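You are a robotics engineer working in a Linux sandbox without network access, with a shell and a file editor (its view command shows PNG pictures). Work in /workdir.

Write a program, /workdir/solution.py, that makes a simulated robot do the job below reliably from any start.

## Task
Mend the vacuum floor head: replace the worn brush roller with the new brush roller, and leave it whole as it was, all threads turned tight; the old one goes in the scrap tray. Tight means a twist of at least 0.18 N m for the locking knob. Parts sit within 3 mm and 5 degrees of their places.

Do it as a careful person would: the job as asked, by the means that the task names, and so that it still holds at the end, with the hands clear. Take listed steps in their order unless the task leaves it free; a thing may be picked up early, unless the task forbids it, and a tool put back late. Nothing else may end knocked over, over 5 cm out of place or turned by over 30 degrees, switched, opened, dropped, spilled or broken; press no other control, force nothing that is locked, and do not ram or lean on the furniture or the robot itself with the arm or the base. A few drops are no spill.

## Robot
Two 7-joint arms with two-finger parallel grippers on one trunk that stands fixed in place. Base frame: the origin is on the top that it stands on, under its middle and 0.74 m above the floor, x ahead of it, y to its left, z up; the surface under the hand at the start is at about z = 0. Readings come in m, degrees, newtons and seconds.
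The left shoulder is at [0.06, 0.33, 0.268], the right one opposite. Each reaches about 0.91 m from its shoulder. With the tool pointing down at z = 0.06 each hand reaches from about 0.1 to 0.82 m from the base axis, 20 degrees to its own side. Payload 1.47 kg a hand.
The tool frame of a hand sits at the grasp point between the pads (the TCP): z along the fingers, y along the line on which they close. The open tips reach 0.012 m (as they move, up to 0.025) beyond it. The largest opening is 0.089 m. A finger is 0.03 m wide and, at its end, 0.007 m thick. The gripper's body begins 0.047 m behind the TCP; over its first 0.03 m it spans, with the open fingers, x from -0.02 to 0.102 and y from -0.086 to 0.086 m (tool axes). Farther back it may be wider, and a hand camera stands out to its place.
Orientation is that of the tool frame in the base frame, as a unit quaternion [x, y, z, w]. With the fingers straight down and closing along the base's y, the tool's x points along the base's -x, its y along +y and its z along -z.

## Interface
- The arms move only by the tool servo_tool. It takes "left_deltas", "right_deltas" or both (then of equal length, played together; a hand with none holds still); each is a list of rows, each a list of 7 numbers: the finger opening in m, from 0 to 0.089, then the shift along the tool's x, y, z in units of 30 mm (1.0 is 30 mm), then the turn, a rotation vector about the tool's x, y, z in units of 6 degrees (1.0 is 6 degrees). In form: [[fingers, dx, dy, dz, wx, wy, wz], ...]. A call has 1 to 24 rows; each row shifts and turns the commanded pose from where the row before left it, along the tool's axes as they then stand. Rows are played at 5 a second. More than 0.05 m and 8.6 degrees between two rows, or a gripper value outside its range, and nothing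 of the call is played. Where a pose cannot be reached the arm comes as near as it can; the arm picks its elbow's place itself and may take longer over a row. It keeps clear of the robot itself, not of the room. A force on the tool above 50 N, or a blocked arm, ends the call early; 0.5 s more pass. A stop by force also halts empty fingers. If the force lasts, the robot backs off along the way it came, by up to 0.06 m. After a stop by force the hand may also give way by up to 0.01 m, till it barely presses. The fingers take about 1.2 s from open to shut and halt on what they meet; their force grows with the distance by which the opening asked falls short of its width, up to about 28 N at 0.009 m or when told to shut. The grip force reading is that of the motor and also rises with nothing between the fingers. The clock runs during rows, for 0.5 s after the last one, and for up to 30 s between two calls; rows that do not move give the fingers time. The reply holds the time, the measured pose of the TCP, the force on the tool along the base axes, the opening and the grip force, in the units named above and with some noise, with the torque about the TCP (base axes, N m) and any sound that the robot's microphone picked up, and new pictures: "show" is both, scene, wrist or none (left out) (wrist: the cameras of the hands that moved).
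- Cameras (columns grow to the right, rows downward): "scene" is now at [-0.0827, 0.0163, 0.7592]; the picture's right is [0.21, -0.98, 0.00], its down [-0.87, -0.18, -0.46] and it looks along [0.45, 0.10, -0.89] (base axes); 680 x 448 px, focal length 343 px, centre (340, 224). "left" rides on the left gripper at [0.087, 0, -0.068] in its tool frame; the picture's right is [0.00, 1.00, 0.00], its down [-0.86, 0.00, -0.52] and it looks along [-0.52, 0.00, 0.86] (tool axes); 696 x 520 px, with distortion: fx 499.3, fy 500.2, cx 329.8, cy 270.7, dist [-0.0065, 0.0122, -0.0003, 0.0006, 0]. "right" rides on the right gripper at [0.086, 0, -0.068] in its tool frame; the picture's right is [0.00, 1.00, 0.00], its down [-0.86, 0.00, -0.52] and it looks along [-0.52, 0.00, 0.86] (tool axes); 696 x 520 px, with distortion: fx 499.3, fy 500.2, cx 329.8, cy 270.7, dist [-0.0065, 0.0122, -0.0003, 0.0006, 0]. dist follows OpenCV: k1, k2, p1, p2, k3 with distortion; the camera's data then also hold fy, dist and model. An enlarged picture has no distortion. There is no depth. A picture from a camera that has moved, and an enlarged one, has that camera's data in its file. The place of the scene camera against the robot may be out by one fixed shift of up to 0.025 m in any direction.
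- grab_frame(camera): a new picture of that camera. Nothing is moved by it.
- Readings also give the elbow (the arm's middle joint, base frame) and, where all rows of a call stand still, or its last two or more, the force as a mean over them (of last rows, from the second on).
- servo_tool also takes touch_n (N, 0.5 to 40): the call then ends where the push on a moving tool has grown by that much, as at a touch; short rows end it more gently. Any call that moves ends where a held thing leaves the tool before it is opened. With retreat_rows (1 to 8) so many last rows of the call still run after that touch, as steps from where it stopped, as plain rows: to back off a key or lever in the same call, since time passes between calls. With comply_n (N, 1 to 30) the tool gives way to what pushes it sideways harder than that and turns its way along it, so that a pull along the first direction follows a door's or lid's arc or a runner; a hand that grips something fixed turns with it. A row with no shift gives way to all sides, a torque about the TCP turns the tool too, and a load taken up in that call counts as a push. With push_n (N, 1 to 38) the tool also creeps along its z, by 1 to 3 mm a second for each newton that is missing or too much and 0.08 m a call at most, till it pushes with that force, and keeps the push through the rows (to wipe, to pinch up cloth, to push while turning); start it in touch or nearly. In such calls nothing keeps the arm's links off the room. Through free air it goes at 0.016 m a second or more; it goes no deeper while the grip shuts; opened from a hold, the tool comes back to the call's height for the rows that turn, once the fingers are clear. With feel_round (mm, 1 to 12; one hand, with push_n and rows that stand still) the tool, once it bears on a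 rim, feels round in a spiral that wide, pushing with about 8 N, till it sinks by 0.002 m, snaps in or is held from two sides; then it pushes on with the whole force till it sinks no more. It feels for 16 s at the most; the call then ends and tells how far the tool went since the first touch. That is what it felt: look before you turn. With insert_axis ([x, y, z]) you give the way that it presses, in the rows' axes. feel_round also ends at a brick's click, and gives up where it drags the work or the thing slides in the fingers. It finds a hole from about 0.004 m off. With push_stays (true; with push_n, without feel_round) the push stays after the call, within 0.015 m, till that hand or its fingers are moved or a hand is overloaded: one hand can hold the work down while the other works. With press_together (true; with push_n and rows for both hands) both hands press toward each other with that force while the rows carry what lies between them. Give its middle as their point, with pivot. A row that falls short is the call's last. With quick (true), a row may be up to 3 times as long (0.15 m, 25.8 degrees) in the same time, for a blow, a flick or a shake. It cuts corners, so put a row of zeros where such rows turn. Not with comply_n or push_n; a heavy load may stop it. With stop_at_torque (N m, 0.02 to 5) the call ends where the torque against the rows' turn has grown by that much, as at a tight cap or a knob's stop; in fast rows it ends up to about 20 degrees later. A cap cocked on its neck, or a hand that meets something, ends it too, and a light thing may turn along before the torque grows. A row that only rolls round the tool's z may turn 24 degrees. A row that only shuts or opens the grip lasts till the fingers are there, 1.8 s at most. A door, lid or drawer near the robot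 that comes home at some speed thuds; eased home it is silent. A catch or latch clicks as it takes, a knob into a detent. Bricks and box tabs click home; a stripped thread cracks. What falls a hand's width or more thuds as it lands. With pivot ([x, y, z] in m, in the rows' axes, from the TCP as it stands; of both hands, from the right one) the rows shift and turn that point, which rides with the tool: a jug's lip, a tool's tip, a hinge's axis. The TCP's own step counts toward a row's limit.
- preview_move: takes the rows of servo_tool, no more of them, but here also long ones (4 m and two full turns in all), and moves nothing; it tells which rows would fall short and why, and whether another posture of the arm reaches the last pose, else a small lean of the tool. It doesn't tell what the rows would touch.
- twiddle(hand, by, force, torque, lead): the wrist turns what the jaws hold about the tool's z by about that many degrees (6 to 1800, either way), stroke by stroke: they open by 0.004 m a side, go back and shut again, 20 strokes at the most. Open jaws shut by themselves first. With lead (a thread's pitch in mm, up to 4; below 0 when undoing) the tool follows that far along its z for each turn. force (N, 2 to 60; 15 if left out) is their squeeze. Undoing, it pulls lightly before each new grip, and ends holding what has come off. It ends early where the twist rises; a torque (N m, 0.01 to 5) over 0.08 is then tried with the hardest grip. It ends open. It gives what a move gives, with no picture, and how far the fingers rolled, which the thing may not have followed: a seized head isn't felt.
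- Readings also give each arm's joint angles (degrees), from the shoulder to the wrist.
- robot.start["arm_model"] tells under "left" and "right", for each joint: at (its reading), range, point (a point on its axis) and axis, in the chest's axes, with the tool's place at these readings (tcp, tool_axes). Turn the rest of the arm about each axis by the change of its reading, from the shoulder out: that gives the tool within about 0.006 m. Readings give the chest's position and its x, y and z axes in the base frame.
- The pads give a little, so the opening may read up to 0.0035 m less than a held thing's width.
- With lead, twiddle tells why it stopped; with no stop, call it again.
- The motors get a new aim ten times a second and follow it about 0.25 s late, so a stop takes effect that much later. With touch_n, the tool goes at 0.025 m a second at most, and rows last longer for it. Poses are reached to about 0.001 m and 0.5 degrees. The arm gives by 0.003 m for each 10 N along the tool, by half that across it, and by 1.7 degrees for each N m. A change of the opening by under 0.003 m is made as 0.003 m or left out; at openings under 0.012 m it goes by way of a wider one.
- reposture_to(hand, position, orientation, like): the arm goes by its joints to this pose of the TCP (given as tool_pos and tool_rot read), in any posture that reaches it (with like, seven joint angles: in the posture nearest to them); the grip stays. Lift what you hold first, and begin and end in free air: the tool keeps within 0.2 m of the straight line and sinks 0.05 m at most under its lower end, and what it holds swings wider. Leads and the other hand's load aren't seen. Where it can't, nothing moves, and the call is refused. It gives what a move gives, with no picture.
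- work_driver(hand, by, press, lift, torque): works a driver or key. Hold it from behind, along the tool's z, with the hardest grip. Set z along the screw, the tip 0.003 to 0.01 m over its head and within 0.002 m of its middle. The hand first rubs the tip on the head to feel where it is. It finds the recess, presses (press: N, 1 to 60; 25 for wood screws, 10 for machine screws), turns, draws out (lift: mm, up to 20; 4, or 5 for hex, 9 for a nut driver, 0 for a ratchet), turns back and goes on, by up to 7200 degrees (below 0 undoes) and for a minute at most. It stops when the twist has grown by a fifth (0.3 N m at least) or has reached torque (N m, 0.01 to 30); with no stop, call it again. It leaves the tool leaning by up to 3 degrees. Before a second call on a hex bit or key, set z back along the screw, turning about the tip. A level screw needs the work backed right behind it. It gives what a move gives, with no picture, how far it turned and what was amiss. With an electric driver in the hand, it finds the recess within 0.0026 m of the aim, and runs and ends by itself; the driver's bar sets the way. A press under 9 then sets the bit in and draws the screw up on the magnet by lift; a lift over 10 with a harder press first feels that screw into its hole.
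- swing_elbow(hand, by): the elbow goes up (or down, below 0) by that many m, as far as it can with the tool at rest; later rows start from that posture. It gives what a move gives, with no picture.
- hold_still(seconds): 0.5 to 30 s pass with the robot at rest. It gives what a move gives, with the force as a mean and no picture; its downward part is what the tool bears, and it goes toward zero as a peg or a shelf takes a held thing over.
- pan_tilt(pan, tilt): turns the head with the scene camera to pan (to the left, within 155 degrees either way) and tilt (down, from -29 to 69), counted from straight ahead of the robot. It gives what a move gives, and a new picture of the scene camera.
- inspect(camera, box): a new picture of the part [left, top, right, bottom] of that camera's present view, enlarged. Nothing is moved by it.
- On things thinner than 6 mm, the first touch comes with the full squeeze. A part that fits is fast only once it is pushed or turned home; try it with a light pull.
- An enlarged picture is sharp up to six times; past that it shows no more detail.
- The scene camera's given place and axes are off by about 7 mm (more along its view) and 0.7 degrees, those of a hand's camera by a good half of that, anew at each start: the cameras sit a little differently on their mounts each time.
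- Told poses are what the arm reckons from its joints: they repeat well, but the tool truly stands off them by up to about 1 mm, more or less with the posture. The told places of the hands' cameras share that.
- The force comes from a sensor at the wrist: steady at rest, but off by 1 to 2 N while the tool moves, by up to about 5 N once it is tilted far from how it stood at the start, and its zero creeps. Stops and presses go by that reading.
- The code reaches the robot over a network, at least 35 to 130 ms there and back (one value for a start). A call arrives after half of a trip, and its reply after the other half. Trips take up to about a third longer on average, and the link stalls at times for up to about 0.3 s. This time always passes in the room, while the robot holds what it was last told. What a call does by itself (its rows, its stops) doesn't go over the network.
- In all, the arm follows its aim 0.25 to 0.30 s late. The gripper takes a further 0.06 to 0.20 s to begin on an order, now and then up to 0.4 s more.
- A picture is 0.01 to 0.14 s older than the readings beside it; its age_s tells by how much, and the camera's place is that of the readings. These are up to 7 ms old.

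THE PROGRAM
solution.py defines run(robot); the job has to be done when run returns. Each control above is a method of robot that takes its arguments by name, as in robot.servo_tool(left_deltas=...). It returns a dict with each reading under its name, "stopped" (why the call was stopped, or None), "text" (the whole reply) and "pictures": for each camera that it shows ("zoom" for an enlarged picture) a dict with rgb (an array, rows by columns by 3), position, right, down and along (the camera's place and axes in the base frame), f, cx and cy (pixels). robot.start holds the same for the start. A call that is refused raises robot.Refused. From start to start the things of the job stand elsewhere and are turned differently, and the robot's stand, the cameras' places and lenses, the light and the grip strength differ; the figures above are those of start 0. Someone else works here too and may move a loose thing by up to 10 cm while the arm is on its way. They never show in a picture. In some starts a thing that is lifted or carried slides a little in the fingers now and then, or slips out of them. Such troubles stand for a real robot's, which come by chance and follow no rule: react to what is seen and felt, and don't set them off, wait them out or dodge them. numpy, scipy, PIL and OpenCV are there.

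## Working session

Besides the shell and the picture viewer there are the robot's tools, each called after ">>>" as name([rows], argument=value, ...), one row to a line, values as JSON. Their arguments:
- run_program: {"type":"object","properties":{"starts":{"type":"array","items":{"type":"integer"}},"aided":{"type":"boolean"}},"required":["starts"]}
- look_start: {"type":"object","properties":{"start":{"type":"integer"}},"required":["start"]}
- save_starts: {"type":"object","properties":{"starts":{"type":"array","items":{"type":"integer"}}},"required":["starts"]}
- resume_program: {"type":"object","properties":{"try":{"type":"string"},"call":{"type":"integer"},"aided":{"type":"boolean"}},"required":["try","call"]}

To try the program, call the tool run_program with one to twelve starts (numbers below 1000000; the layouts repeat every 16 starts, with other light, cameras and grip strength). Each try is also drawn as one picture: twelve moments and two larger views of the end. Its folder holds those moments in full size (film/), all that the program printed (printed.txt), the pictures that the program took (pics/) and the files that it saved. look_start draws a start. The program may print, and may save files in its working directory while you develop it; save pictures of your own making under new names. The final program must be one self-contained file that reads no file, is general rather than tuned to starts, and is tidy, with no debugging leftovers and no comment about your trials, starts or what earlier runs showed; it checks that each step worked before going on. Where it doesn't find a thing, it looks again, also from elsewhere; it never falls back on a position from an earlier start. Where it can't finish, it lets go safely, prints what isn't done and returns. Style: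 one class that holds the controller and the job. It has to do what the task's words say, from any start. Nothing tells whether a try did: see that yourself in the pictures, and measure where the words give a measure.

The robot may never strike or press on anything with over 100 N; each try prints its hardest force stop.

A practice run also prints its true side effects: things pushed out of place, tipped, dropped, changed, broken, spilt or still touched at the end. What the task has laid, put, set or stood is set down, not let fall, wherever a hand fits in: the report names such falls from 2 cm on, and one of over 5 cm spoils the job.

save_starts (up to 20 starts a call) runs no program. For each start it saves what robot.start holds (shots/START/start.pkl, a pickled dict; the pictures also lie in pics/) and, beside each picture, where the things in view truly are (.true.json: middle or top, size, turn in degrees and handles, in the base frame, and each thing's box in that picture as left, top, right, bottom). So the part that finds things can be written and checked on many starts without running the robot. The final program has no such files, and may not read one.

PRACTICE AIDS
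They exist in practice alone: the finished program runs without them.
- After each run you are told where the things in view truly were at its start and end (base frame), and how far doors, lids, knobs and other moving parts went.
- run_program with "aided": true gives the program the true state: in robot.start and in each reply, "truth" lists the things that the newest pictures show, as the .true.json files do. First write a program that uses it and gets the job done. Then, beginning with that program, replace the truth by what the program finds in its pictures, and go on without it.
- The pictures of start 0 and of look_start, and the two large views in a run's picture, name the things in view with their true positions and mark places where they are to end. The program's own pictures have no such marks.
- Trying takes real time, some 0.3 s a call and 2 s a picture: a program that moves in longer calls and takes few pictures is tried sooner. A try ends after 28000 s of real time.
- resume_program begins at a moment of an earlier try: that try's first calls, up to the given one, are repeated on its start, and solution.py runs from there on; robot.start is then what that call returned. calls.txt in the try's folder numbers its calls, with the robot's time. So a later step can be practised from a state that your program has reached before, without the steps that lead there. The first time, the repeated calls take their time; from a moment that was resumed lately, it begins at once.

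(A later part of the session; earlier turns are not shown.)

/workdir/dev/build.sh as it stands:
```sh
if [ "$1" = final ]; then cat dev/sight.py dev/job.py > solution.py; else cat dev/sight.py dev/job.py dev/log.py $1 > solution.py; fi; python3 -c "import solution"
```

```bash
cd /workdir; sed -n 1,420p dev/job.py
```

```text
# --------------------------------------------------------------------------------------------------- the robot

FLIP = np.diag([-1.0, 1.0, -1.0, 1.0])      # between a hand's pose and the robot's tool frame
SIDE = {"left": 1, "right": -1}
SHOULDER = {hand: np.array([0.06, 0.33 * side]) for hand, side in SIDE.items()}
REST = {hand: frame(0.39, 0.47 * side, 0.42, 180, 20) for hand, side in SIDE.items()}
WRIST = 0.247                               # from the TCP up to the wrist
HAND = patch((-0.11, -0.07), (0.03, 0.07))  # the gripper's body and its camera, from above
FINGERS = np.array([[0, -0.023, 0], [0, 0.023, 0]])
ELBOW_ROOM = patch((-0.03, -0.03), (0.03, 0.03))    # for the fingers round a knob
SWING = patch((-0.10, -0.055), (0.12, 0.055))       # the room for tipping a knob
OPEN = 0.089
CARRY, HOVER = 0.10, 0.17                   # heights of the TCP on its way, with and without a load
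DEEPEST = 0.0455                            # with the TCP any lower, the fingers land on the roller trough's walls
STROKE = 144                                # the wrist turns a knob from this far on one side to the other
LEAD = 0.001 / 360                          # the studs' thread, m a degree
UNTHREADED = 0.0063                         # a knob's height over its seat when it only rests on the thread
TIGHT, TIGHT_ENOUGH = 0.30, 0.26            # N m
GIVE = 0.0004                               # the arm's give along the tool, m a newton
FLAT, LOOSE = (0.02, 0.02, 0, 10, 0, 0), (0.02, 0.02, 0.01, 10, 10, 10)
WEAK, FOUND, SURE = 0.2, 0.33, 0.55         # matches of a fit
ON_FACE = dict(shape=KNOB, lying=0.0, grips=frame(z=[0.0305]), turns=range(0, 360, 15), axes=(1, 1, 1, 0, 0, 0),
               jolts=frame(x=[0]))
ON_RIM = dict(shape=KNOB_ON_RIM, lying=0.0125, grips=frame(z=[0.0235]), turns=(0, 180), axes=(1, 1, 1, 1, 0, 0),
              jolts=frame(yaw=[0, 45, 90, 135]))


class FloorHeadRepair:
    """One hand works at a time. A step that goes wrong raises RuntimeError; it is then tried again from wherever
    the things have got to."""

    def __init__(self, robot):
        self.robot, self.reading = robot, robot.start
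        self.hand, self.aim, self.opening, self.held = None, None, OPEN, None
        self.unloaded = self.untwisted = 0.0
        self.fix = {hand: np.zeros(6) for hand in SIDE}
        self.bare, self.low, self.headroom = np.ones((3, *GRID.shape[:2]))
        self.blocked = []                   # (hand, point) where a finger couldn't go in this step

        self.head = self.thing("floor head", SHELL)
        self.tray = self.thing("scrap tray", TRAY)
        self.plate = self.thing("sole plate", SOLE, seat=frame(), lying=-0.028, width=0.012, opening=0.032,
                                grips=frame(x=-0.012, z=0.060, yaw=[0, 180]))
        self.knobs = [self.thing(f"{name} locking knob", **ON_FACE, postures=(ON_FACE, ON_RIM), is_knob=True,
                                 seat=frame(y=0.05 * s, z=0.032), width=0.025, opening=0.038, upside_down=False)
                      for name, s in zip(("first", "second"), SIDES)]
        self.worn, self.new = (
            self.thing(f"{name} brush roller", shape, seat=frame(x=-0.075, z=0.026, yaw=90), lying=0.018,
                       width=0.036, opening=0.044, leeway=0.01, grips=frame(x=[-0.045, -0.07], z=0.0165),
                       turns=(0, 180), rolls=(0, -9, 9, -16, 16), axes=(1, 1, 1, 1, 1, 0),
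                       jolts=frame(x=[0, -0.012, 0.012, -0.026, 0.026, -0.045, 0.045]))
            for name, shape in (("worn", WORN_ROLLER), ("new", NEW_ROLLER)))
        self.new.mounted, self.new.slack = False, LOOSE
        self.things = [self.head, self.tray, self.worn, self.new, self.plate, *self.knobs]

    @staticmethod
    def thing(name, shape, **traits):
        """seat: its place on the head. lying: its origin's height on the table. grips: hand poses in its own frame.
        turns, rolls: angles at which it is the same. axes: the shifts and turns that show in its outline.
        jolts: further starts for a fit. in_hand: its pose in the hand. lost: its pose is a guess."""
        corners = np.vstack([corners for _, corners in shape])
        usual = dict(name=name, shape=shape, cover=patch(corners.min(0)[:2], corners.max(0)[:2]), seat=None, lying=0.0,
                     turns=(0,), rolls=(0,), axes=1, jolts=frame(x=[0]), slack=FLAT, leeway=0.003, postures=({},),
                     is_knob=False, pose=None, in_hand=None, lost=False, mounted="seat" in traits)
        return SimpleNamespace(**{**usual, **traits})

    # ------------------------------------------------------------------------------------------------- the job

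    def run(self):
        steps = [("find the head, the new roller and the tray", self.find_all, None),
                 *((f"calibrate the {hand} camera", self.calibrate, hand) for hand in SIDE),
                 *((f"take off the {knob.name}", self.take_off, knob) for knob in self.knobs),
                 ("take off the sole plate", self.take_off, self.plate),
                 ("put the worn roller in the scrap tray", self.scrap, self.worn),
                 ("lay the new roller in its seats", self.seat_roller, self.new),
                 ("put the sole plate back", self.seat_plate, self.plate),
                 *((f"screw the {knob.name} on tight", self.screw_on, knob) for knob in self.knobs)]
        while steps and self.attempt(*steps[0]):
            steps.pop(0)
        self.attempt("move the hands clear", self.use, None)
        print("Not done: " + "; ".join(name for name, *_ in steps) if steps else "The floor head is mended.")

    def attempt(self, name, step, subject, tries=12):
        self.blocked = []
        for _ in range(tries):
            try:
                for thing in self.things:
                    if thing.lost and subject:
                        self.seek(thing)
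                step(subject)
                return True
            except (RuntimeError, self.robot.Refused) as trouble:
                print(f"While trying to {name}: {trouble}")
                self.let_go()
        return False

    def find_all(self, _):
        views = self.survey()
        for thing in (self.head, self.new, self.tray):
            self.settle(thing, self.search(views, thing))
        self.map_table(views)

    def take_off(self, part):
        self.use(self.best_hand(self.head, part) if part.is_knob else self.spot_for_plate()[0])
        self.pick(part)
        if part.mounted and part.is_knob:
            self.unscrew(part)
        self.lift(part)
        self.park(part)

    def scrap(self, part):
        ends = apply(relative(self.tray.pose, self.place_of(part)), np.array([[-0.1, 0, 0], [0.1, 0, 0]]))
        if (abs(ends) < (0.13, 0.03, 0.03)).all():
            return
        self.fetch(part, self.tray)
        goal = self.hover(part, self.tray, frame(z=0.022))
        if self.lower(goal, 0.03) > 0.008:
            raise RuntimeError("the roller is caught on the tray's rim")
        self.release(part.opening)
        self.confirm(part, self.tray, frame(z=0.022), (0.025, 0.025, 0))

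    def seat_roller(self, part):
        if part.mounted:
            return
        self.fetch(part, self.head)
        goal = self.hover(part, self.head, raised(part.seat, 0.0035))
        if all(self.lower(goal @ frame(x=0.0013 * n), 0.025, beyond=0) > 0.007 for n in (0, 1, -1, 2, -2)):
            raise RuntimeError("the roller doesn't go into its seats")
        self.release(part.opening)
        self.confirm(part, self.head, part.seat, (0.004, 0.004, 0.005))
        part.mounted = True

    def seat_plate(self, part):
        self.fetch(part, self.head)
        goal = self.hover(part, self.head, part.seat)
        if self.lower(goal, 0.025) > 0.003 and self.feel_for_hole(goal) > 0.004:
            raise RuntimeError("the plate doesn't find its studs")
        self.release(part.opening)
        self.confirm(part, self.head, part.seat, (0.002, 0.002, 0.0025))
        part.mounted = True

    # ------------------------------------------------------------------------------------------------- threads

    def unscrew(self, knob):
        """Turns the gripped knob until a light pull finds it free."""
        stud, turned, tight = self.aim[:3, 3].copy(), 0, True
        for _ in range(14):
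            if tight:
                for force in (12, 13, 14):
                    self.bear(-20, force)
                self.ease()
            start = self.twist()
            tight = tight and self.turn(-24, 6) or self.turn(-STROKE - self.twist(), 24)
            turned += start - self.twist()
            if not tight and not self.is_threaded():
                return
            self.regrip(knob, stud + (0, 0, min(turned * LEAD, UNTHREADED)), STROKE)
        raise RuntimeError("it doesn't come off its stud")

    def start_thread(self, knob):
        """Sets the knob on its stud and keeps hold of it until it has taken the thread."""
        if knob.upside_down or knob.shape is KNOB_ON_RIM:
            self.turn_over(knob)
        self.fetch(knob, self.head)
        goal = self.hover(knob, self.head, raised(knob.seat, UNTHREADED))
        if self.lower(goal, 0.022) > 0.002 and self.feel_for_hole(goal) > 0.004:
            raise RuntimeError("it doesn't find its stud")
        self.bear(0, 4)
        self.turn(STROKE - self.twist(), 12)
        self.bear(0, 0)
        if not self.is_threaded():
            knob.upside_down = True
            raise RuntimeError("it doesn't take the thread")
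        knob.mounted, self.held = True, None

    def screw_on(self, knob):
        """Runs the knob down on the plate and twists it tight."""
        if knob.mounted:
            self.use(self.best_hand(self.head, knob))
            self.pick(knob, -STROKE)
        else:
            self.start_thread(knob)
        stud = np.r_[self.aim[:2, 3], (knob.seat @ knob.grips[0])[2, 3]]
        for _ in range(14):
            if self.turn(STROKE - self.twist(), 12):
                if self.twist() > STROKE - 60:
                    self.regrip(knob, stud, 0)
                if self.twist_tight():
                    break
            self.regrip(knob, stud, -STROKE)
        else:
            raise RuntimeError("it doesn't get tight")
        self.release(knob.opening)
        self.confirm(knob, self.head, knob.seat, (0, 0, 0.002))

    def twist_tight(self):
        """Turns on in small steps and tells whether two of them took the full torque."""
        torques = [0.0, 0.0]
        while sorted(torques)[-2] < TIGHT and len(torques) < 22:
            self.bear(3, 10 + len(torques) / 2)
            torques.append(self.read("moment")[2] - self.untwisted)
        self.ease()
        return sorted(torques)[-2] >= TIGHT_ENOUGH

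    def along_thread(self, start, angle, step):
        """Poses that turn the hand with the knob, clockwise from above if angle is positive."""
        turns = np.linspace(0, angle, int(abs(angle) / step * 0.999) + 2)[1:]
        return list(start @ frame(z=-turns * LEAD, yaw=-turns))

    def turn(self, angle, step):
        """Turns a knob that runs freely. Tells whether it has come up against something."""
        return self.follow(self.along_thread(self.aim, angle, step), stop_at_torque=0.1)

    def bear(self, angle, force):
        """Turns slowly while pressing on the knob with that force, which keeps the head from turning along."""
        pressed = raised(self.aim, GIVE * np.clip(self.read("contact_force")[2] - self.unloaded - force, -14, 2))
        self.follow([pressed] + self.along_thread(pressed, angle, 4))

    def ease(self):
        self.follow([level(self.aim, self.pose()[2, 3])] * 2)

    def is_threaded(self):
        """Pulls lightly on the knob."""
        start = self.aim
        stopped = self.follow(line(start, raised(start, 0.005), 0.001), touch_n=2.5)
        if stopped or self.read("contact_force")[2] < self.unloaded - 1.5:
            self.follow([start])
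            return True
        return False

    def regrip(self, knob, place, twist):
        """Lets go of the knob, turns the wrist back to that twist and grips again with the TCP at that place."""
        self.set_opening(0.036)
        start, back = frame(*place, angles(self.aim)[0]), twist - self.twist()
        self.follow([start, *start @ frame(yaw=-np.linspace(0, back, int(abs(back) / 23.9) + 2)[1:])])
        self.move(self.aim, within=0.001)
        self.grip(knob)

    def twist(self):
        """The last joint's angle, counted clockwise from above."""
        return -SIDE[self.hand] * self.read("joint angles")[6]

    # ------------------------------------------------------------------------------------ picking and placing

    def fetch(self, part, base):
        """Takes the part up in a hand that can bring it to base, by way of the table if neither hand reaches both."""
        hand = self.best_hand(part, base)
        if self.stretch(hand, part) > 0.3:
            self.use(self.best_hand(part))
            self.pick(part)
            self.lift(part)
            self.park(part, near=(part.pose[:2, 3] + base.pose[:2, 3]) / 2)
            hand = self.best_hand(part, base)
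        self.use(hand)
        self.pick(part)
        self.lift(part)

    def turn_over(self, knob):
        """Tips a knob that has tumbled from its rim onto a face, or from one face by way of its rim onto the other."""
        back, forward = (frame(pitch=pitch) @ frame(z=0.0235) for pitch in (-20, 62))
        hand, spot = self.free_spot(self.free_cells(knob), SWING, [back, forward, frame(x=WRIST)], knob.pose[:2, 3],
                                    self.hands_for(knob))
        self.use(hand)
        self.pick(knob)
        self.lift(knob)
        self.set_down(knob, level(spot, knob.lying))
        knob.lost, knob.upside_down = True, False
        for middle in (0.008, 0.0135)[knob.shape is KNOB_ON_RIM:]:
            self.lower(raised(spot, middle) @ back, 0.03, beyond=0)
            self.grip(knob)
            self.move(raised(self.aim, 0.04))
            self.move(raised(spot, 0.05) @ forward)
            self.lower(raised(spot, 0.0135) @ forward, 0.015)
            self.release(knob.opening)
            self.move(raised(spot, 0.07))
        self.seek(knob)
        if knob.shape is KNOB_ON_RIM:
            raise RuntimeError("it stays on its rim")

    def pick(self, part, twist=STROKE):
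        """Closes the fingers on the part, looking again at each stage of the way in case it has been moved.
        A knob on its stud is gripped with the wrist at that twist."""
        base = self.head if part.mounted else part
        symmetry, grip = self.choose_grip(part, twist)
        self.set_opening(OPEN, wait=False)
        self.travel(self.vantage(self.place_of(part) @ symmetry @ grip, HOVER + 0.02), tidy=True)
        self.track(base, self.look(), FLAT)
        self.set_opening(part.opening, wait=False)
        self.move(raised(self.place_of(part) @ symmetry @ grip, 0.05))
        self.track(base, self.look(), base.slack)
        goal = at_least(self.place_of(part) @ symmetry @ grip, DEEPEST * part.mounted)
        short = self.lower(goal, 0.03, beyond=0)
        if short > 0.006:
            self.shun(goal)
            raise RuntimeError(f"the fingers meet something beside the {part.name}")
        if short > 0.001:
            self.move(raised(self.aim, 0.001))
        self.track(base, self.look(), base.slack)
        self.unloaded, self.untwisted = self.read("mean force")[2], self.read("moment")[2]
        part.in_hand = relative(self.pose(), self.place_of(part) @ symmetry)
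        if apart(part.in_hand, np.linalg.inv(grip))[0] > part.leeway + short:
            base.lost = True
            raise RuntimeError(f"the {part.name} has been moved")
        self.grip(part)
        _, pitch, roll = angles(part.in_hand)
        part.in_hand = frame(part.in_hand[0, 3], 0, part.in_hand[2, 3], -angles(grip)[0], pitch, roll)

    def choose_grip(self, part, twist):
        """The way of taking the part that suits the arm best and keeps the hand and fingers off other things."""
        place = self.place_of(part)
        if part.mounted and part.is_knob:
            return frame(yaw=self.heading(place[:2, 3]) - 180 - twist - angles(place)[0]), part.grips[0]
        ways = [(frame(yaw=turn, roll=roll), grip, abs(roll) / 8 + 20 * abs(grip[0, 3]))
                for turn in part.turns for roll in part.rolls[:1 if part.mounted else None] for grip in part.grips]
        poses = np.array([place @ symmetry @ grip for symmetry, grip, _ in ways])
        costs = self.cost(poses) + [extra for *_, extra in ways]
        footprint = patch((-0.018, -part.opening / 2 - 0.016), (0.018, part.opening / 2 + 0.016))
        costs += 10 * (read_map(self.free_cells(part), apply(poses, footprint)) == 0).mean(1)
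        if part is self.plate:
            costs += self.cost(self.head.pose @ np.array([grip for _, grip, _ in ways]))
        return ways[np.argmin(costs)][:2]

    def grip(self, part):
        self.set_opening(0)
        if abs(self.read("finger_gap") - part.width) > 0.004:
            self.head.lost, part.lost = part.mounted, True
            raise RuntimeError(f"the fingers didn't close on the {part.name}")

    def lift(self, part):
        """Takes the gripped part up, or leaves it where it is if it drags anything along."""
        start, mounted = self.aim, part.mounted
        part.pose, part.mounted, self.held = self.place_of(part), False, part
        caught = self.follow(line(start, raised(start, 0.025), 0.005), touch_n=4.5)
        if caught or self.read("contact_force")[2] < self.unloaded - 3.5:
            part.mounted, self.held = mounted, None
            part.lost = self.head.lost = True
            self.follow(line(self.aim, start, 0.005), touch_n=8)
            raise RuntimeError(f"the {part.name} is caught")
        self.move(at_least(self.aim, CARRY))

    def hover(self, part, base, seat):
        """Carries the held part over its seat on base and looks at both. Gives the hand's pose that puts it there."""
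        goals = base.pose @ seat @ frame(yaw=list(part.turns)) @ np.linalg.inv(part.in_hand)
        best = np.argmin(self.cost(goals) + part.is_knob * self.bearing(goals)[2] / 5)
        goal, way = goals[best], frame(yaw=part.turns[best])
        self.travel(self.vantage(goal, *((HOVER, -0.03) if part is self.plate else (CARRY + 0.02, 0.04))))
        view = self.look()
        if not self.track_held(view):
            raise RuntimeError(f"the {part.name} lies badly in the fingers")
        self.track(base, view, FLAT)
        goal = base.pose @ seat @ way @ np.linalg.inv(part.in_hand)
        self.move(level(goal, CARRY + 0.01))
        return goal

    def park(self, part, near=None):
        """Sets the held part down on a free spot of the table."""
        near, free = self.pose()[:2, 3] if near is None else near, self.free_cells(part)
        if part.is_knob and self.worn.mounted:
            mark(free, self.plate.cover, self.spot_for_plate()[1], 0)
        cover = ELBOW_ROOM if part.is_knob else part.cover
        _, spot = self.free_spot(free, cover, [np.linalg.inv(part.in_hand)], near, {self.hand: 0})
        self.set_down(part, level(spot, part.lying))

    def spot_for_plate(self):
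        plate = self.plate
        return self.free_spot(self.free_cells(plate), plate.cover, plate.grips[:1], self.head.pose[:2, 3], self.hands_for(plate))

    def set_down(self, part, place):
        self.travel(level(place @ np.linalg.inv(part.in_hand), CARRY))
        self.track_held(self.look())
        if self.lower(place @ np.linalg.inv(part.in_hand), 0.04, beyond=0.008) > 0.005:
            mark(self.bare, part.cover / 2, place, 0)
            raise RuntimeError("the spot isn't free")
        self.release(part.opening)
        part.pose = place

    def free_cells(self, part):
        """The cells of bare table on which nothing but the part lies now."""
        free = self.bare.copy()
        for thing in self.things:
            if thing is not part and thing is not self.held and not thing.mounted:
                mark(free, thing.cover, thing.pose, 0)
        return free

    def free_spot(self, free, cover, grips, near, hands):
        """The nearest pose at which the cover has room on the free cells and one of the hands, each with a cost of
        its own, reaches the grips well. Gives that hand and the pose."""
        room = distance_map(free)
        cells = GRID[::4, ::4][room[::4, ::4] > 0.01]
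        poses = np.vstack([frame(*cells.T, 0, yaw) for yaw in range(0, 360, 15)])
        margin, inside = (read_map(distances, apply(poses, cover)).min(1) for distances in (room, distance_map(self.low)))
        held = poses @ grips[0]
        bother = 10 * np.linalg.norm(held[:, :2, 3] - near, axis=1) + abs(wrap(angles(held)[0] - angles(self.aim)[0])) / 180
        passage = read_map(self.headroom, np.linspace(near, held[:, :2, 3], 12))
        bother += 150 * np.maximum(0.025 - margin, 0) + 80 * np.maximum(0.06 - inside, 0)
        bother += 150 * np.maximum(1.5 * abs(cover).max() - passage, 0).mean(0)
        choices = []
        for hand, extra in hands.items():
            arm = copy.copy(self)
            arm.hand = hand
            usable = (margin > 0.006) & (sum(arm.strain(poses @ grip) for grip in grips) < 8)
            if usable.any():
                costs = extra + bother[usable] + sum(arm.cost(poses[usable] @ grip) for grip in grips)
                choices.append((costs.min(), hand, poses[usable][costs.argmin()]))
        if not choices:
            raise RuntimeError("there is no room on the table")
        return min(choices)[1:]

    def lower(self, goal, guard, beyond=0.003):
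        """Goes down to goal, feeling for a touch from the guard height on. Gives how far above goal it ended."""
        self.move(raised(goal, guard))
        self.follow(line(self.aim, raised(goal, -beyond), 0.003), touch_n=3)
        return self.pose()[2, 3] - goal[2, 3]

    def feel_for_hole(self, goal):
        """Lets the held part feel its way over the stud. Gives how far above goal it ended."""
        self.follow([self.aim] * 3, push_n=6, feel_round=4)
        return self.aim[2, 3] - goal[2, 3]
```

```bash
cd /workdir; sed -n 420,790p dev/job.py
```

```text
        return self.aim[2, 3] - goal[2, 3]

    def release(self, opening):
        if self.held:
            self.held.pose, self.held = self.pose() @ self.held.in_hand, None
        self.set_opening(opening)
        self.move(raised(self.aim, 0.04), 0.015)

    def let_go(self):
        """After trouble: sets down what is held, on a free spot or else where it is, and raises the hand."""
        for way_out in (self.set_aside, self.set_aside, self.set_down_here, self.rise):
            try:
                if self.hand and (self.held or way_out == self.rise):
                    way_out()
            except (RuntimeError, self.robot.Refused) as trouble:
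                print(f"While letting go: {trouble}")

    def set_aside(self):
        self.park(self.held)

    def set_down_here(self):
        self.held.lost = True
        self.lower(level(self.aim, 0.026), self.aim[2, 3] - 0.026, beyond=0)
        self.release(self.held.opening)

    def rise(self):
        self.held = None
        self.set_opening(min(self.read("finger_gap") + 0.01, OPEN))
        self.aim = self.pose()
        goal = at_least(self.aim, HOVER)
        self.follow(line(self.aim, goal, 0.02))
        if not self.is_at(goal):
            self.reposture(frame(*(0.7 * goal[:2, 3] + 0.3 * REST[self.hand][:2, 3]), HOVER + 0.03, angles(goal)[0]))

    # ------------------------------------------------------------------------------------------------- looking

    def look(self):
        self.follow([self.aim] * 2, show="wrist")
        return make_view(self.reading["pictures"][self.hand], self.pose(), self.read("finger_gap"), self.fix[self.hand])

    def look_at(self, point, twist, distance, aside=0.0):
        """A view of the point from that distance with the wrist at about that twist."""
        turns, pitches, sides = np.array(list(itertools.product((0, -25, 25), (0, 10, 20, -8), SIDES))).T
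        poses = (frame(*point, self.heading(point[:2]) - 180 - twist + turns, pitches)
                 @ frame(0.087 - 0.44 * distance, aside * sides, 0.9 * distance - 0.068))
        self.set_opening(OPEN, wait=False)
        self.travel(poses[np.argmin(self.cost(poses) + abs(turns) / 40 + abs(pitches - 5) / 20 - sides / 2)])
        return self.look()

    def vantage(self, goal, height, back=0.04):
        """A pose over goal, set back as far as there is room, so that the camera sees what lies under the hand."""
        poses = level(goal, height) @ frame(x=[-back, -back / 2, 0])
        return poses[np.argmin(self.cost(poses) + (0, 3, 8))]

    def survey(self):
        """Views of the whole table, from somewhat different places each time."""
        views, shift = [], np.random.default_rng(int(self.reading["time_s"])).uniform(-0.03, 0.03)
        for hand, y in (("right", 0.47), ("left", 0.08), ("left", 0.27), ("left", 0.47), ("right", 0.27), ("right", 0.08)):
            self.use(hand)
            self.move(at_least(self.aim, 0.33))
            self.travel(frame(0.39 + shift, SIDE[hand] * y, 0.45, 180, 20), tidy=True)
            views.append(self.look())
        return views

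    def map_table(self, views):
        """bare: the cells of free table. low: those with nothing taller than the head. headroom: each cell's distance
        from anything taller, and from where a wall may stand, just beyond what was seen."""
        self.bare, low = np.zeros((2, *GRID.shape[:2]), np.uint8)
        for view in views:
            table, contrast = split_table(view)
            wood = cv2.morphologyEx(np.uint8(contrast[..., 1] > 0.25), cv2.MORPH_OPEN, np.ones((27, 27)))
            for cells, image, height in ((self.bare, table, 0.0), (low, table | wood, 0.07)):
                laid, shown = from_above(view, image, height)
                cells |= laid & shown
        for thing in (self.head, self.tray, self.new):
            mark(low, np.vstack([corners for _, corners in thing.shape]), thing.pose, 1)
        self.low = cv2.morphologyEx(cv2.morphologyEx(low, cv2.MORPH_CLOSE, np.ones((9, 9))), cv2.MORPH_OPEN, np.ones((9, 9)))
        top = cv2.fillConvexPoly(np.zeros_like(low), cv2.convexHull(cv2.findNonZero(self.low)), 1)
        clear = self.low | (cv2.dilate(top, np.ones((15, 15))) - cv2.erode(top, np.ones((7, 7))))
        for foot in (*SHOULDER.values(), (0, 0)):
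            distance = np.linalg.norm(GRID - foot, axis=2)
            clear[distance < 0.16] = 1
            clear[distance < 0.06] = self.bare[distance < 0.1] = 0
        self.headroom = distance_map(clear)

    def place_of(self, thing):
        """Where the thing is; of the poses at which a round one looks the same, the most upright."""
        pose = self.head.pose @ thing.seat if thing.mounted else thing.pose
        yaw, pitch, _ = angles(pose)
        if thing.is_knob:
            return frame(*pose[:3, 3], yaw)
        return frame(*pose[:3, 3], yaw, pitch) if len(thing.rolls) > 1 else pose

    def shape_of(self, thing):
        if thing is not self.head:
            return thing.shape
        return SHELL + (SOLE_RIM + SOLE if self.plate.mounted else STUDS) + [
            solid for knob in self.knobs if knob.mounted for solid in placed(KNOB, knob.seat)]

    def fit_thing(self, views, thing, start, slack, **options):
        """Fits the thing in its surroundings: the loose parts come in front of the head and the tray."""
        if self.held:
            self.held.pose = self.pose() @ self.held.in_hand
        others = [other for other in self.things if other is not thing and other.pose is not None and not other.mounted
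                  and (other.seat is None) != (thing.seat is None)]
        others += [part for part in (self.worn, self.new) if part.mounted and thing.is_knob]
        solids = [solid for other in others for solid in placed(self.shape_of(other), self.place_of(other))]
        behind, before = ([], solids) if thing.seat is None else (solids, [])
        return fit(views, self.shape_of(thing), start, np.multiply(slack, thing.axes), behind, before, **options)

    def best_fit(self, views, thing, start, slack):
        """Fits the thing from start and, unless that is good, with a wider reach from each of its jolts."""
        pose, match = self.fit_thing(views, thing, start, slack)
        for jolt in thing.jolts:
            if match < 0.7:
                wider = self.fit_thing(views, thing, start @ jolt, slack, reaches=(36, 18, 8, 4))
                pose, match = max((pose, match), wider, key=lambda result: result[1])
        return pose, match

    def track(self, thing, view, slack):
        """Brings the thing's pose up to date. It must be about where it was; if just there, a weak match will do."""
        pose, match = self.best_fit([view], thing, thing.pose, slack)
        thing.lost = match < (FOUND if apart(pose, thing.pose)[0] > 0.003 else WEAK)
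        if thing.lost:
            raise RuntimeError(f"the {thing.name} isn't where it was")
        thing.pose = pose

    def track_held(self, view):
        """Notes it if the held part has slid in the fingers."""
        part = self.held
        pose, match = self.best_fit([view], part, self.pose() @ part.in_hand, (0.01, 0.001, 0.01, 0, 5, 0))
        in_hand = relative(self.pose(), pose)
        distance, angle = apart(part.in_hand, in_hand)
        if match > SURE and (distance > 0.002 or angle > 1.5):
            part.in_hand = in_hand
        return match > WEAK

    def confirm(self, part, base, seat, tolerance):
        """Checks from above that the part that was just let go lies in its seat, along the axes with a tolerance."""
        part.lost = base.lost = True
        self.set_opening(OPEN, wait=False)
        self.move(self.vantage(self.aim, HOVER + 0.02))
        view = self.look()
        self.track(base, view, FLAT)
        pose, match = self.best_fit([view], part, base.pose @ seat, (*tolerance, 5, 0, 0))
        if match < FOUND or (abs(relative(base.pose @ seat, pose)[:3, 3]) > np.add(tolerance, 1e-6)).any():
            raise RuntimeError(f"the {part.name} doesn't sit in its place")
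        part.pose, part.lost = base.pose @ seat, False

    def seek(self, thing):
        """Looks for a thing round where it was, then over the whole table, and again round where it turns up."""
        thing.pose, thing.lost = self.place_of(thing), True
        for _ in range(2):
            self.use(self.best_hand(thing))
            place = thing.pose[:2, 3]
            finds = self.search([self.look_at(np.r_[place, 0.02], twist, 0.36) for twist in (-40, 40)], thing)
            if all(match < SURE for match, _ in finds):
                finds += self.search(self.survey(), thing)
            self.settle(thing, finds)
            if thing.seat is not None:
                x, y, z = abs(relative(self.head.pose @ thing.seat, thing.pose)[:3, 3])
                thing.mounted = max(x, y) < 0.004 and z < (0.009 if thing.is_knob else 0.004)
            if np.linalg.norm(thing.pose[:2, 3] - place) < 0.1:
                break
        thing.lost = False

    def search(self, views, thing):
        """The ways in which the thing may lie anywhere in the views, on the table or on the head, with their matches."""
        heights, slack = ((0,), FLAT) if thing.seat is None else ((0, 0.03), LOOSE)
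        twins = [self.place_of(twin) for twin in self.knobs if thing.is_knob and twin is not thing]
        finds = [(0.0, {})]
        for posture in thing.postures:
            vars(thing).update(posture)
            starts = [start for height in heights
                      for start in candidates(views, self.shape_of(thing), thing.lying + height, self.low)]
            if thing.lost:
                starts += [thing.pose] if thing.seat is None else [thing.pose, self.head.pose @ thing.seat]
            for pose, match in (self.best_fit(views, thing, start, slack) for start in starts):
                if all(apart(pose, twin)[0] > 0.015 for twin in twins):
                    finds.append((match - 0.15 * (posture is ON_RIM), dict(posture, pose=pose)))
        return finds

    @staticmethod
    def settle(thing, finds):
        match, traits = max(finds, key=lambda find: find[0])
        if match < FOUND:
            raise RuntimeError(f"the {thing.name} is not to be seen")
        vars(thing).update(traits)

    def calibrate(self, hand):
        """Finds where the hand's camera truly sits, from views of the head from four sides."""
        if self.stretch(hand, self.head) > 0.27:
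            return
        self.use(hand)
        point = apply(self.head.pose, np.array([[-0.035, 0, 0.03]]))[0]
        views = [self.look_at(point, *place)
                 for place in ((-130, 0.28, 0.07), (-45, 0.21, -0.05), (45, 0.28, -0.07), (130, 0.21, 0.05))]
        self.head.pose, match = self.fit_thing(views, self.head, self.head.pose, FLAT, reaches=(24, 14, 7, 4, 4), calibrate=True)
        if match < 0.62:
            self.head.lost, self.fix[hand][:] = True, 0
            raise RuntimeError("the views of the head don't agree")

    # -------------------------------------------------------------------------------------------------- moving

    def best_hand(self, *things):
        return min(SIDE, key=lambda hand: sum(self.stretch(hand, thing) for thing in things))

    def hands_for(self, thing):
        """The hands that reach the thing, each with a cost."""
        return {hand: 20 * self.stretch(hand, thing) for hand in SIDE
                if self.stretch(hand, thing) < 0.25 or hand == self.best_hand(thing)}

    def stretch(self, hand, thing):
        """How far the thing lies from the middle of the hand's range; more near the other arm and after failures."""
        place = self.place_of(thing)[:2, 3]
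        own, other = np.linalg.norm(place - SHOULDER[hand] * [[1, 1], [1, -1]], axis=1)
        failures = sum(which == hand and np.linalg.norm(place - spot) < 0.12 for which, spot in self.blocked)
        return abs(own - 0.44) + 4 * max(0.22 - other, 0) + 0.03 * failures

    def shun(self, pose):
        self.blocked += [(self.hand, finger[:2]) for finger in apply(pose, FINGERS)]

    def use(self, hand):
        """Makes this the working hand, after the other one has gone up and aside."""
        if hand == self.hand:
            return
        if self.hand:
            self.set_opening(OPEN, wait=False)
            self.travel(REST[self.hand], tidy=True)
        self.hand, self.opening = hand, OPEN
        self.aim = self.pose() if hand else None

    def heading(self, place):
        away = place - SHOULDER[self.hand]
        return np.degrees(np.arctan2(away[..., 1], away[..., 0]))

    def bearing(self, poses):
        """The wrist's distance and heading from the shoulder, and its twist, with the arm in its plain posture."""
        wrist = poses[..., :2, 3] + WRIST * poses[..., :2, 2]
        heading = self.heading(wrist)
        return np.linalg.norm(wrist - SHOULDER[self.hand], axis=-1), heading, wrap(heading - angles(poses)[0] - 180)

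    def strain(self, poses):
        radius, heading, twist = self.bearing(poses)
        tcp, camera = poses[..., :2, 3], poses[..., :2, 3] - 0.087 * poses[..., :2, 0]
        other_arm, trunk = (np.minimum(np.linalg.norm(tcp - foot, axis=-1), np.linalg.norm(camera - foot, axis=-1) + 0.05)
                            for foot in (SHOULDER[self.hand] * (1, -1), 0))
        excess = [(0.25 - radius) / 0.025, (radius - 0.6) / 0.04, (abs(twist) - 110) / 15, (abs(twist) - 162) / 2,
                  (abs(heading) - 100) / 10, (0.28 - other_arm) / 0.017, (0.19 - trunk) / 0.025]
        fingers = apply(poses, FINGERS)[..., :2]
        blocked = sum((np.linalg.norm(fingers - spot, axis=-1) < 0.012).sum(-1) for _, spot in self.blocked)
        return (np.maximum(excess, 0) ** 2).sum(0) + 15 * blocked

    def cost(self, poses, clearance=0.025):
        """How badly each pose suits the arm, and how much of the hand and its load comes near tall things."""
        cover = np.vstack([HAND, apply(self.held.in_hand, self.held.cover)]) if self.held else HAND
        lack = np.maximum(clearance - read_map(self.headroom, apply(poses, cover)), 0)
        return self.strain(poses) + lack.sum(1) / clearance + (lack.max(1) / 0.01) ** 2

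    def travel(self, goal, tidy=False):
        """Goes up, across and down to goal. With tidy the arm is brought back to its plain posture on the way."""
        height = CARRY if self.held else HOVER
        start, end = (at_least(pose, height) for pose in (self.aim, goal))
        self.move(start)
        self.follow(self.route(start, end))
        if tidy or not self.held and not self.is_at(end):
            self.reposture(end)
        self.move(goal)

    def route(self, start, end):
        """A way across that turns the way round that the wrist allows, and is bent bit by bit to keep clear."""
        (_, heading_a, twist_a), (_, heading_b, twist_b) = self.bearing(start), self.bearing(end)
        a, b = (np.r_[pose[:3, 3], angles(pose)] for pose in (start, end))
        b[3] = a[3] + (heading_b - heading_a) - (twist_b - twist_a)
        t, orders = np.linspace(0, 1, 25)[:, None], np.arange(1, 5)
        waves, sizes = np.sin(np.pi * t * orders) / orders, np.array([0.06, 0.06, 0, 30, 0, 0])
        bend, chance = np.zeros((len(orders), 6)), np.random.default_rng(0)
        for spread in np.geomspace(1, 0.08, 14):
            bends = np.r_[[bend], bend + spread * chance.normal(size=(60, *bend.shape)) * (sizes > 0)]
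            ways = frame(*(a + t * (b - a) + waves @ bends * sizes).reshape(-1, 6).T)
            costs = self.cost(ways, 0.05).reshape(len(bends), -1).mean(1) + 0.08 * (bends ** 2).sum((1, 2))
            costs += 1000 * (abs(np.diff(self.bearing(ways)[2].reshape(len(bends), -1))) > 180).any(1)
            bend, poses = bends[costs.argmin()], ways.reshape(len(bends), -1, 4, 4)[costs.argmin()]
        fine = [pose for before, after in zip(poses, poses[1:]) for pose in line(before, after, 0.006, 1.5)]
        path = [start]
        for pose, following in zip(fine, fine[1:]):
            distance, angle = apart(path[-1], following)
            if distance > 0.025 or angle > 8.4:
                path.append(pose)
        return path[1:] + [end]

    def reposture(self, pose):
        """Goes to the pose in the arm's plain posture; after a failure, with the elbow out to one side or the other."""
        _, heading, twist = self.bearing(pose)
        elbow = (0, -60, 60)[len(self.blocked) // len(FINGERS) % 3]
        plain = [-SIDE[self.hand] * float(heading) - elbow, 0, elbow, 120, 0, 60, -SIDE[self.hand] * float(twist)]
        turn = Rotation.from_matrix((pose @ FLIP)[:3, :3]).as_quat().tolist()
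        try:
            self.reading = self.robot.reposture_to(hand=self.hand, position=pose[:3, 3].tolist(), orientation=turn, like=plain)
        except self.robot.Refused:
            return
        self.aim = self.pose() if self.reading["stopped"] else pose
        if self.reading["stopped"]:
            raise RuntimeError(self.reading["stopped"])

    def move(self, goal, step=0.025, within=0.002):
        """A straight move through free air, made good if the hand doesn't arrive. High up, near the goal will do."""
        for tolerance in (within, 0.002, 0.002):
            if not np.allclose(self.aim, goal, atol=1e-6):
                self.follow(line(self.aim, goal, step))
            if not self.is_at(goal, tolerance):
                self.follow([goal] * 2)
            if self.is_at(goal, tolerance):
                return
            if np.linalg.norm(self.read("contact_force")) > 5:
                raise RuntimeError("the hand is held up on its way")
            self.aim = self.pose()
        if self.aim[2, 3] < CARRY - 0.005 or apart(self.aim, goal)[0] > 0.05:
            self.shun(goal)
            raise RuntimeError("the hand doesn't get there")

    def is_at(self, goal, tolerance=0.002):
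        distance, angle = apart(self.pose(), goal)
        return distance < tolerance and angle < 1

    def set_opening(self, opening, wait=True):
        self.opening = opening
        if wait:
            self.follow([self.aim])

    def follow(self, poses, **options):
        """Plays a row to each pose. Tells whether a touch or torque that was asked for ended it early."""
        for first in range(0, len(poses), 24):
            rows = []
            for pose in poses[first:first + 24]:
                step = relative(self.aim @ FLIP, pose @ FLIP)
                turn = Rotation.from_matrix(step[:3, :3]).as_rotvec(degrees=True)
                rows.append(np.r_[self.opening, step[:3, 3] / 0.03, turn / 6].round(6).tolist())
                self.aim = pose
            self.reading = self.robot.servo_tool(**{f"{self.hand}_deltas": rows}, **options)
            stop = self.reading["stopped"]
            if stop or "push_n" in options:
                self.aim = self.pose()
            if self.held and (self.read("finger_gap") < self.held.width - 0.005 or "left the tool" in (stop or "")):
                part, self.held = self.held, None
                part.pose, part.lost = self.pose() @ part.in_hand, True
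                raise RuntimeError(f"the {part.name} slipped out of the fingers")
            if stop and "other arm" not in stop and not options.keys() & {"touch_n", "stop_at_torque", "feel_round"}:
                mark(self.headroom, HAND, self.aim, 0)
                raise RuntimeError(stop)
            if stop:
                return True
        return False

    def read(self, name):
        return self.reading[f"{self.hand}_{name}"]

    def pose(self):
        tool = frame(*self.read("tool_pos"))
        tool[:3, :3] = Rotation.from_quat(self.read("tool_rot")).as_matrix()
        return tool @ FLIP


def run(robot):
    FloorHeadRepair(robot).run()
```

```bash
cd /workdir; cat dev/xa.py; cat dev/log.py | head -80; sh dev/build.sh dev/xa.py && echo built
```

```text
AUDIT=1


# ======== dev logging ========
import sys, pickle, traceback, time as _time
_job_run = run
def _fmt(p):
    return '(%.1f %.1f %.1f|%.1f %.1f %.1f)' % (*(p[:3, 3] * 1000), *angles(p))
_last = [(), ()]; _fit = fit
def fit(views, shape, start, slack, behind=(), before=(), **k):
    _last[:] = behind, before
    return _fit(views, shape, start, slack, behind, before, **k)
class _Proxy:
    def __init__(s, r):
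        s.r = r; s.start = r.start; s.Refused = r.Refused; s.n = 0; s.job = None; s.truth = {}; s.drops = 0; s.rng = np.random.default_rng(int(r.start['pictures']['scene']['rgb'].sum()) if 'scene' in r.start.get('pictures', {}) else 0)
    def __getattr__(s, name):
        def call(**k):
            J = s.job; key = f'{J.hand}_deltas'; drop = False
            if 'DROP' in globals() and J.held and list(k) == [key] and s.drops < DROP[1] and J.held.name.endswith(DROP[2]):
                r = k[key]; length = sum(np.linalg.norm(x[1:4]) * 0.03 for x in r)
                if J.pose()[2, 3] > 0.055 and s.rng.random() < DROP[0] * (length + 0.05 * (length > 0.02)):
                    i = s.rng.integers(len(r)); k = {key: (r[:i] + [[0.06, *x[1:]] for x in r[i:i + 2]] + [[0.06, 0, 0, 0, 0, 0, 0]] * 2)[:24]}; drop = True; s.drops += 1
                    print('DROP', J.held.name)
            try: rep = getattr(s.r, name)(**k)
            except s.Refused as e: print('REFUSED', name, str(e)[:150]); raise
            if drop: rep['stopped'] = 'the held thing left the tool'
            s.n += 1; h = s.job.hand
            rows = k.get(f'{h}_deltas', [])
            o = {a: b for a, b in k.items() if a in ('touch_n', 'push_n', 'stop_at_torque', 'feel_round', 'show')}
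            p = frame(*rep[h + '_tool_pos']); p[:3, :3] = Rotation.from_quat(rep[h + '_tool_rot']).as_matrix(); p = p @ FLIP
            e = apart(p, s.job.aim) if name == 'servo_tool' else (0, 0)
            print(f"    #{s.n} t{rep['time_s']} {h[0]} {name[:5]} n{len(rows)} {o or ''} {_fmt(p)} e{e[0]*1000:.1f}/{e[1]:.1f} F{rep[h+'_contact_force']} Mz{rep[h+'_moment'][2]} g{rep[h+'_finger_gap']} J3,7 {rep[h+'_joint angles'][2]},{rep[h+'_joint angles'][6]} {(rep['stopped'] or '')[:90]}")
            if 'short' in rep['text'] or 'reach' in rep['text'] or 'sound' in rep['text'] or 'heard' in rep['text']: print('      TEXT', [l for l in rep['text'].split('\n') if any(w in l for w in ('short', 'reach', 'sound', 'heard'))])
            if 'show' in k:
                s.truth = [t for t in rep.get('truth', []) if 'centre' in t]
                s.pics.append(dict(n=s.n, hand=h, pic={a: (cv2.imencode('.png', b)[1] if a == 'rgb' else b) for a, b in rep['pictures'][h].items()}, pose=p, gap=rep[h + '_finger_gap'], truth=s.truth, fix=s.job.fix[h].copy()))
            return rep
        return call
def run(robot):
    out = sys.stdout; sys.stdout = open('log.txt', 'w', buffering=1)
    px = _Proxy(robot); px.pics = []; fits = []; J = FloorHeadRepair(px); px.job = J
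    def trace(name):
        f = getattr(J, name)
        def g(*a, **k):
            print('>', name, *[x.name for x in a if hasattr(x, 'name')], *[x for x in a if isinstance(x, str)]); r = f(*a, **k)
            if name in ('is_threaded', 'twist_tight'): print('  ->', r)
            if name in ('lower', 'feel_for_hole'): print('  short %.1f' % (r * 1000))
            if name in ('offset',): print('  offset', np.round(r * 1000, 1))
            if name == 'calibrate': print('  fix', np.round(J.fix[a[0]] * [1000, 1000, 1000, 1, 1, 1], 1))
            if name in ('pick', 'track_held'): t = a[0] if name == 'pick' else J.held; print('  in_hand', _fmt(t.in_hand))
            if name == 'map_table': cv2.imwrite('map.png', np.uint8(np.dstack([J.bare * 200, np.minimum(J.headroom / 0.025, 1) * 120, J.bare * 0]))[::-1, ::-1].transpose(1, 0, 2))
            return r
        setattr(J, name, g)
    for n in ('attempt', 'pick', 'park', 'hover', 'lower', 'confirm', 'seek', 'calibrate', 'let_go', 'track_held', 'map_table', 'unscrew', 'feel_for_hole', 'survey', 'lift', 'twist_tight', 'is_threaded', 'release'): trace(n)
    states = []; at = J.attempt; keys = ('pose', 'in_hand', 'lost', 'mounted', 'slack')
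    def attempt(name, step, thing, **k):
        i = len(states)
        if 'STATE' in globals():
            S = pickle.loads(STATE)
            if i < S['i']: states.append(None); return True
            if i == S['i']:
                J.__dict__.update(S['job']); [t.__dict__.update(d) for t, d in zip(J.things, S['things'])]; J.aim = J.pose() if J.hand else None
        states.append(pickle.loads(pickle.dumps(dict(i=i, n=px.n, name=name, job={k: getattr(J, k) for k in ('hand', 'opening', 'fix', 'bare', 'low', 'headroom', 'blocked')}, things=[{k: getattr(t, k) for k in keys} for t in J.things]))))
        pickle.dump(states, open('states.pkl', 'wb'))
        if 'STOP' in globals() and i >= STOP: raise SystemExit
        return at(name, step, thing, **k)
    J.attempt = attempt
    ft = J.fit_thing
    def fit_thing(views, thing, start, slack, **k):
        p, m = ft(views, thing, start, slack, **k)
        c = {'floor head': (-.0126, 0, .024), 'sole plate': (-.046, 0, .037)}.get(thing.name, (0, 0, .007 if thing.shape is KNOB else .015 if thing.shape is TRAY else 0))
        c = apply(p, np.array([c]))[0]; T = [t for t in px.truth if t['name'].endswith(thing.name.replace('first ', '').replace('second ', ''))]
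        e = min((c - t['centre'] for t in T), key=np.linalg.norm) * 1000 if T else None
        print(f"  fit {thing.name} v{len(views)} m{m:.2f} {_fmt(p)} moved {apart(start, p)[0]*1000:.1f}", '' if e is None else f'err {np.round(e, 1)}')
        fits.append(dict(n=px.n, name=thing.name, nv=len(views), start=start, pose=p, match=m, shape=J.shape_of(thing), fix=views[0].fix.copy(), behind=_last[0], before=_last[1]))
        return p, m
    J.fit_thing = fit_thing
    try:
        go(J, px) if "go" in globals() else J.run()
        if 'AUDIT' in globals():
            for knob in J.knobs:
built
```

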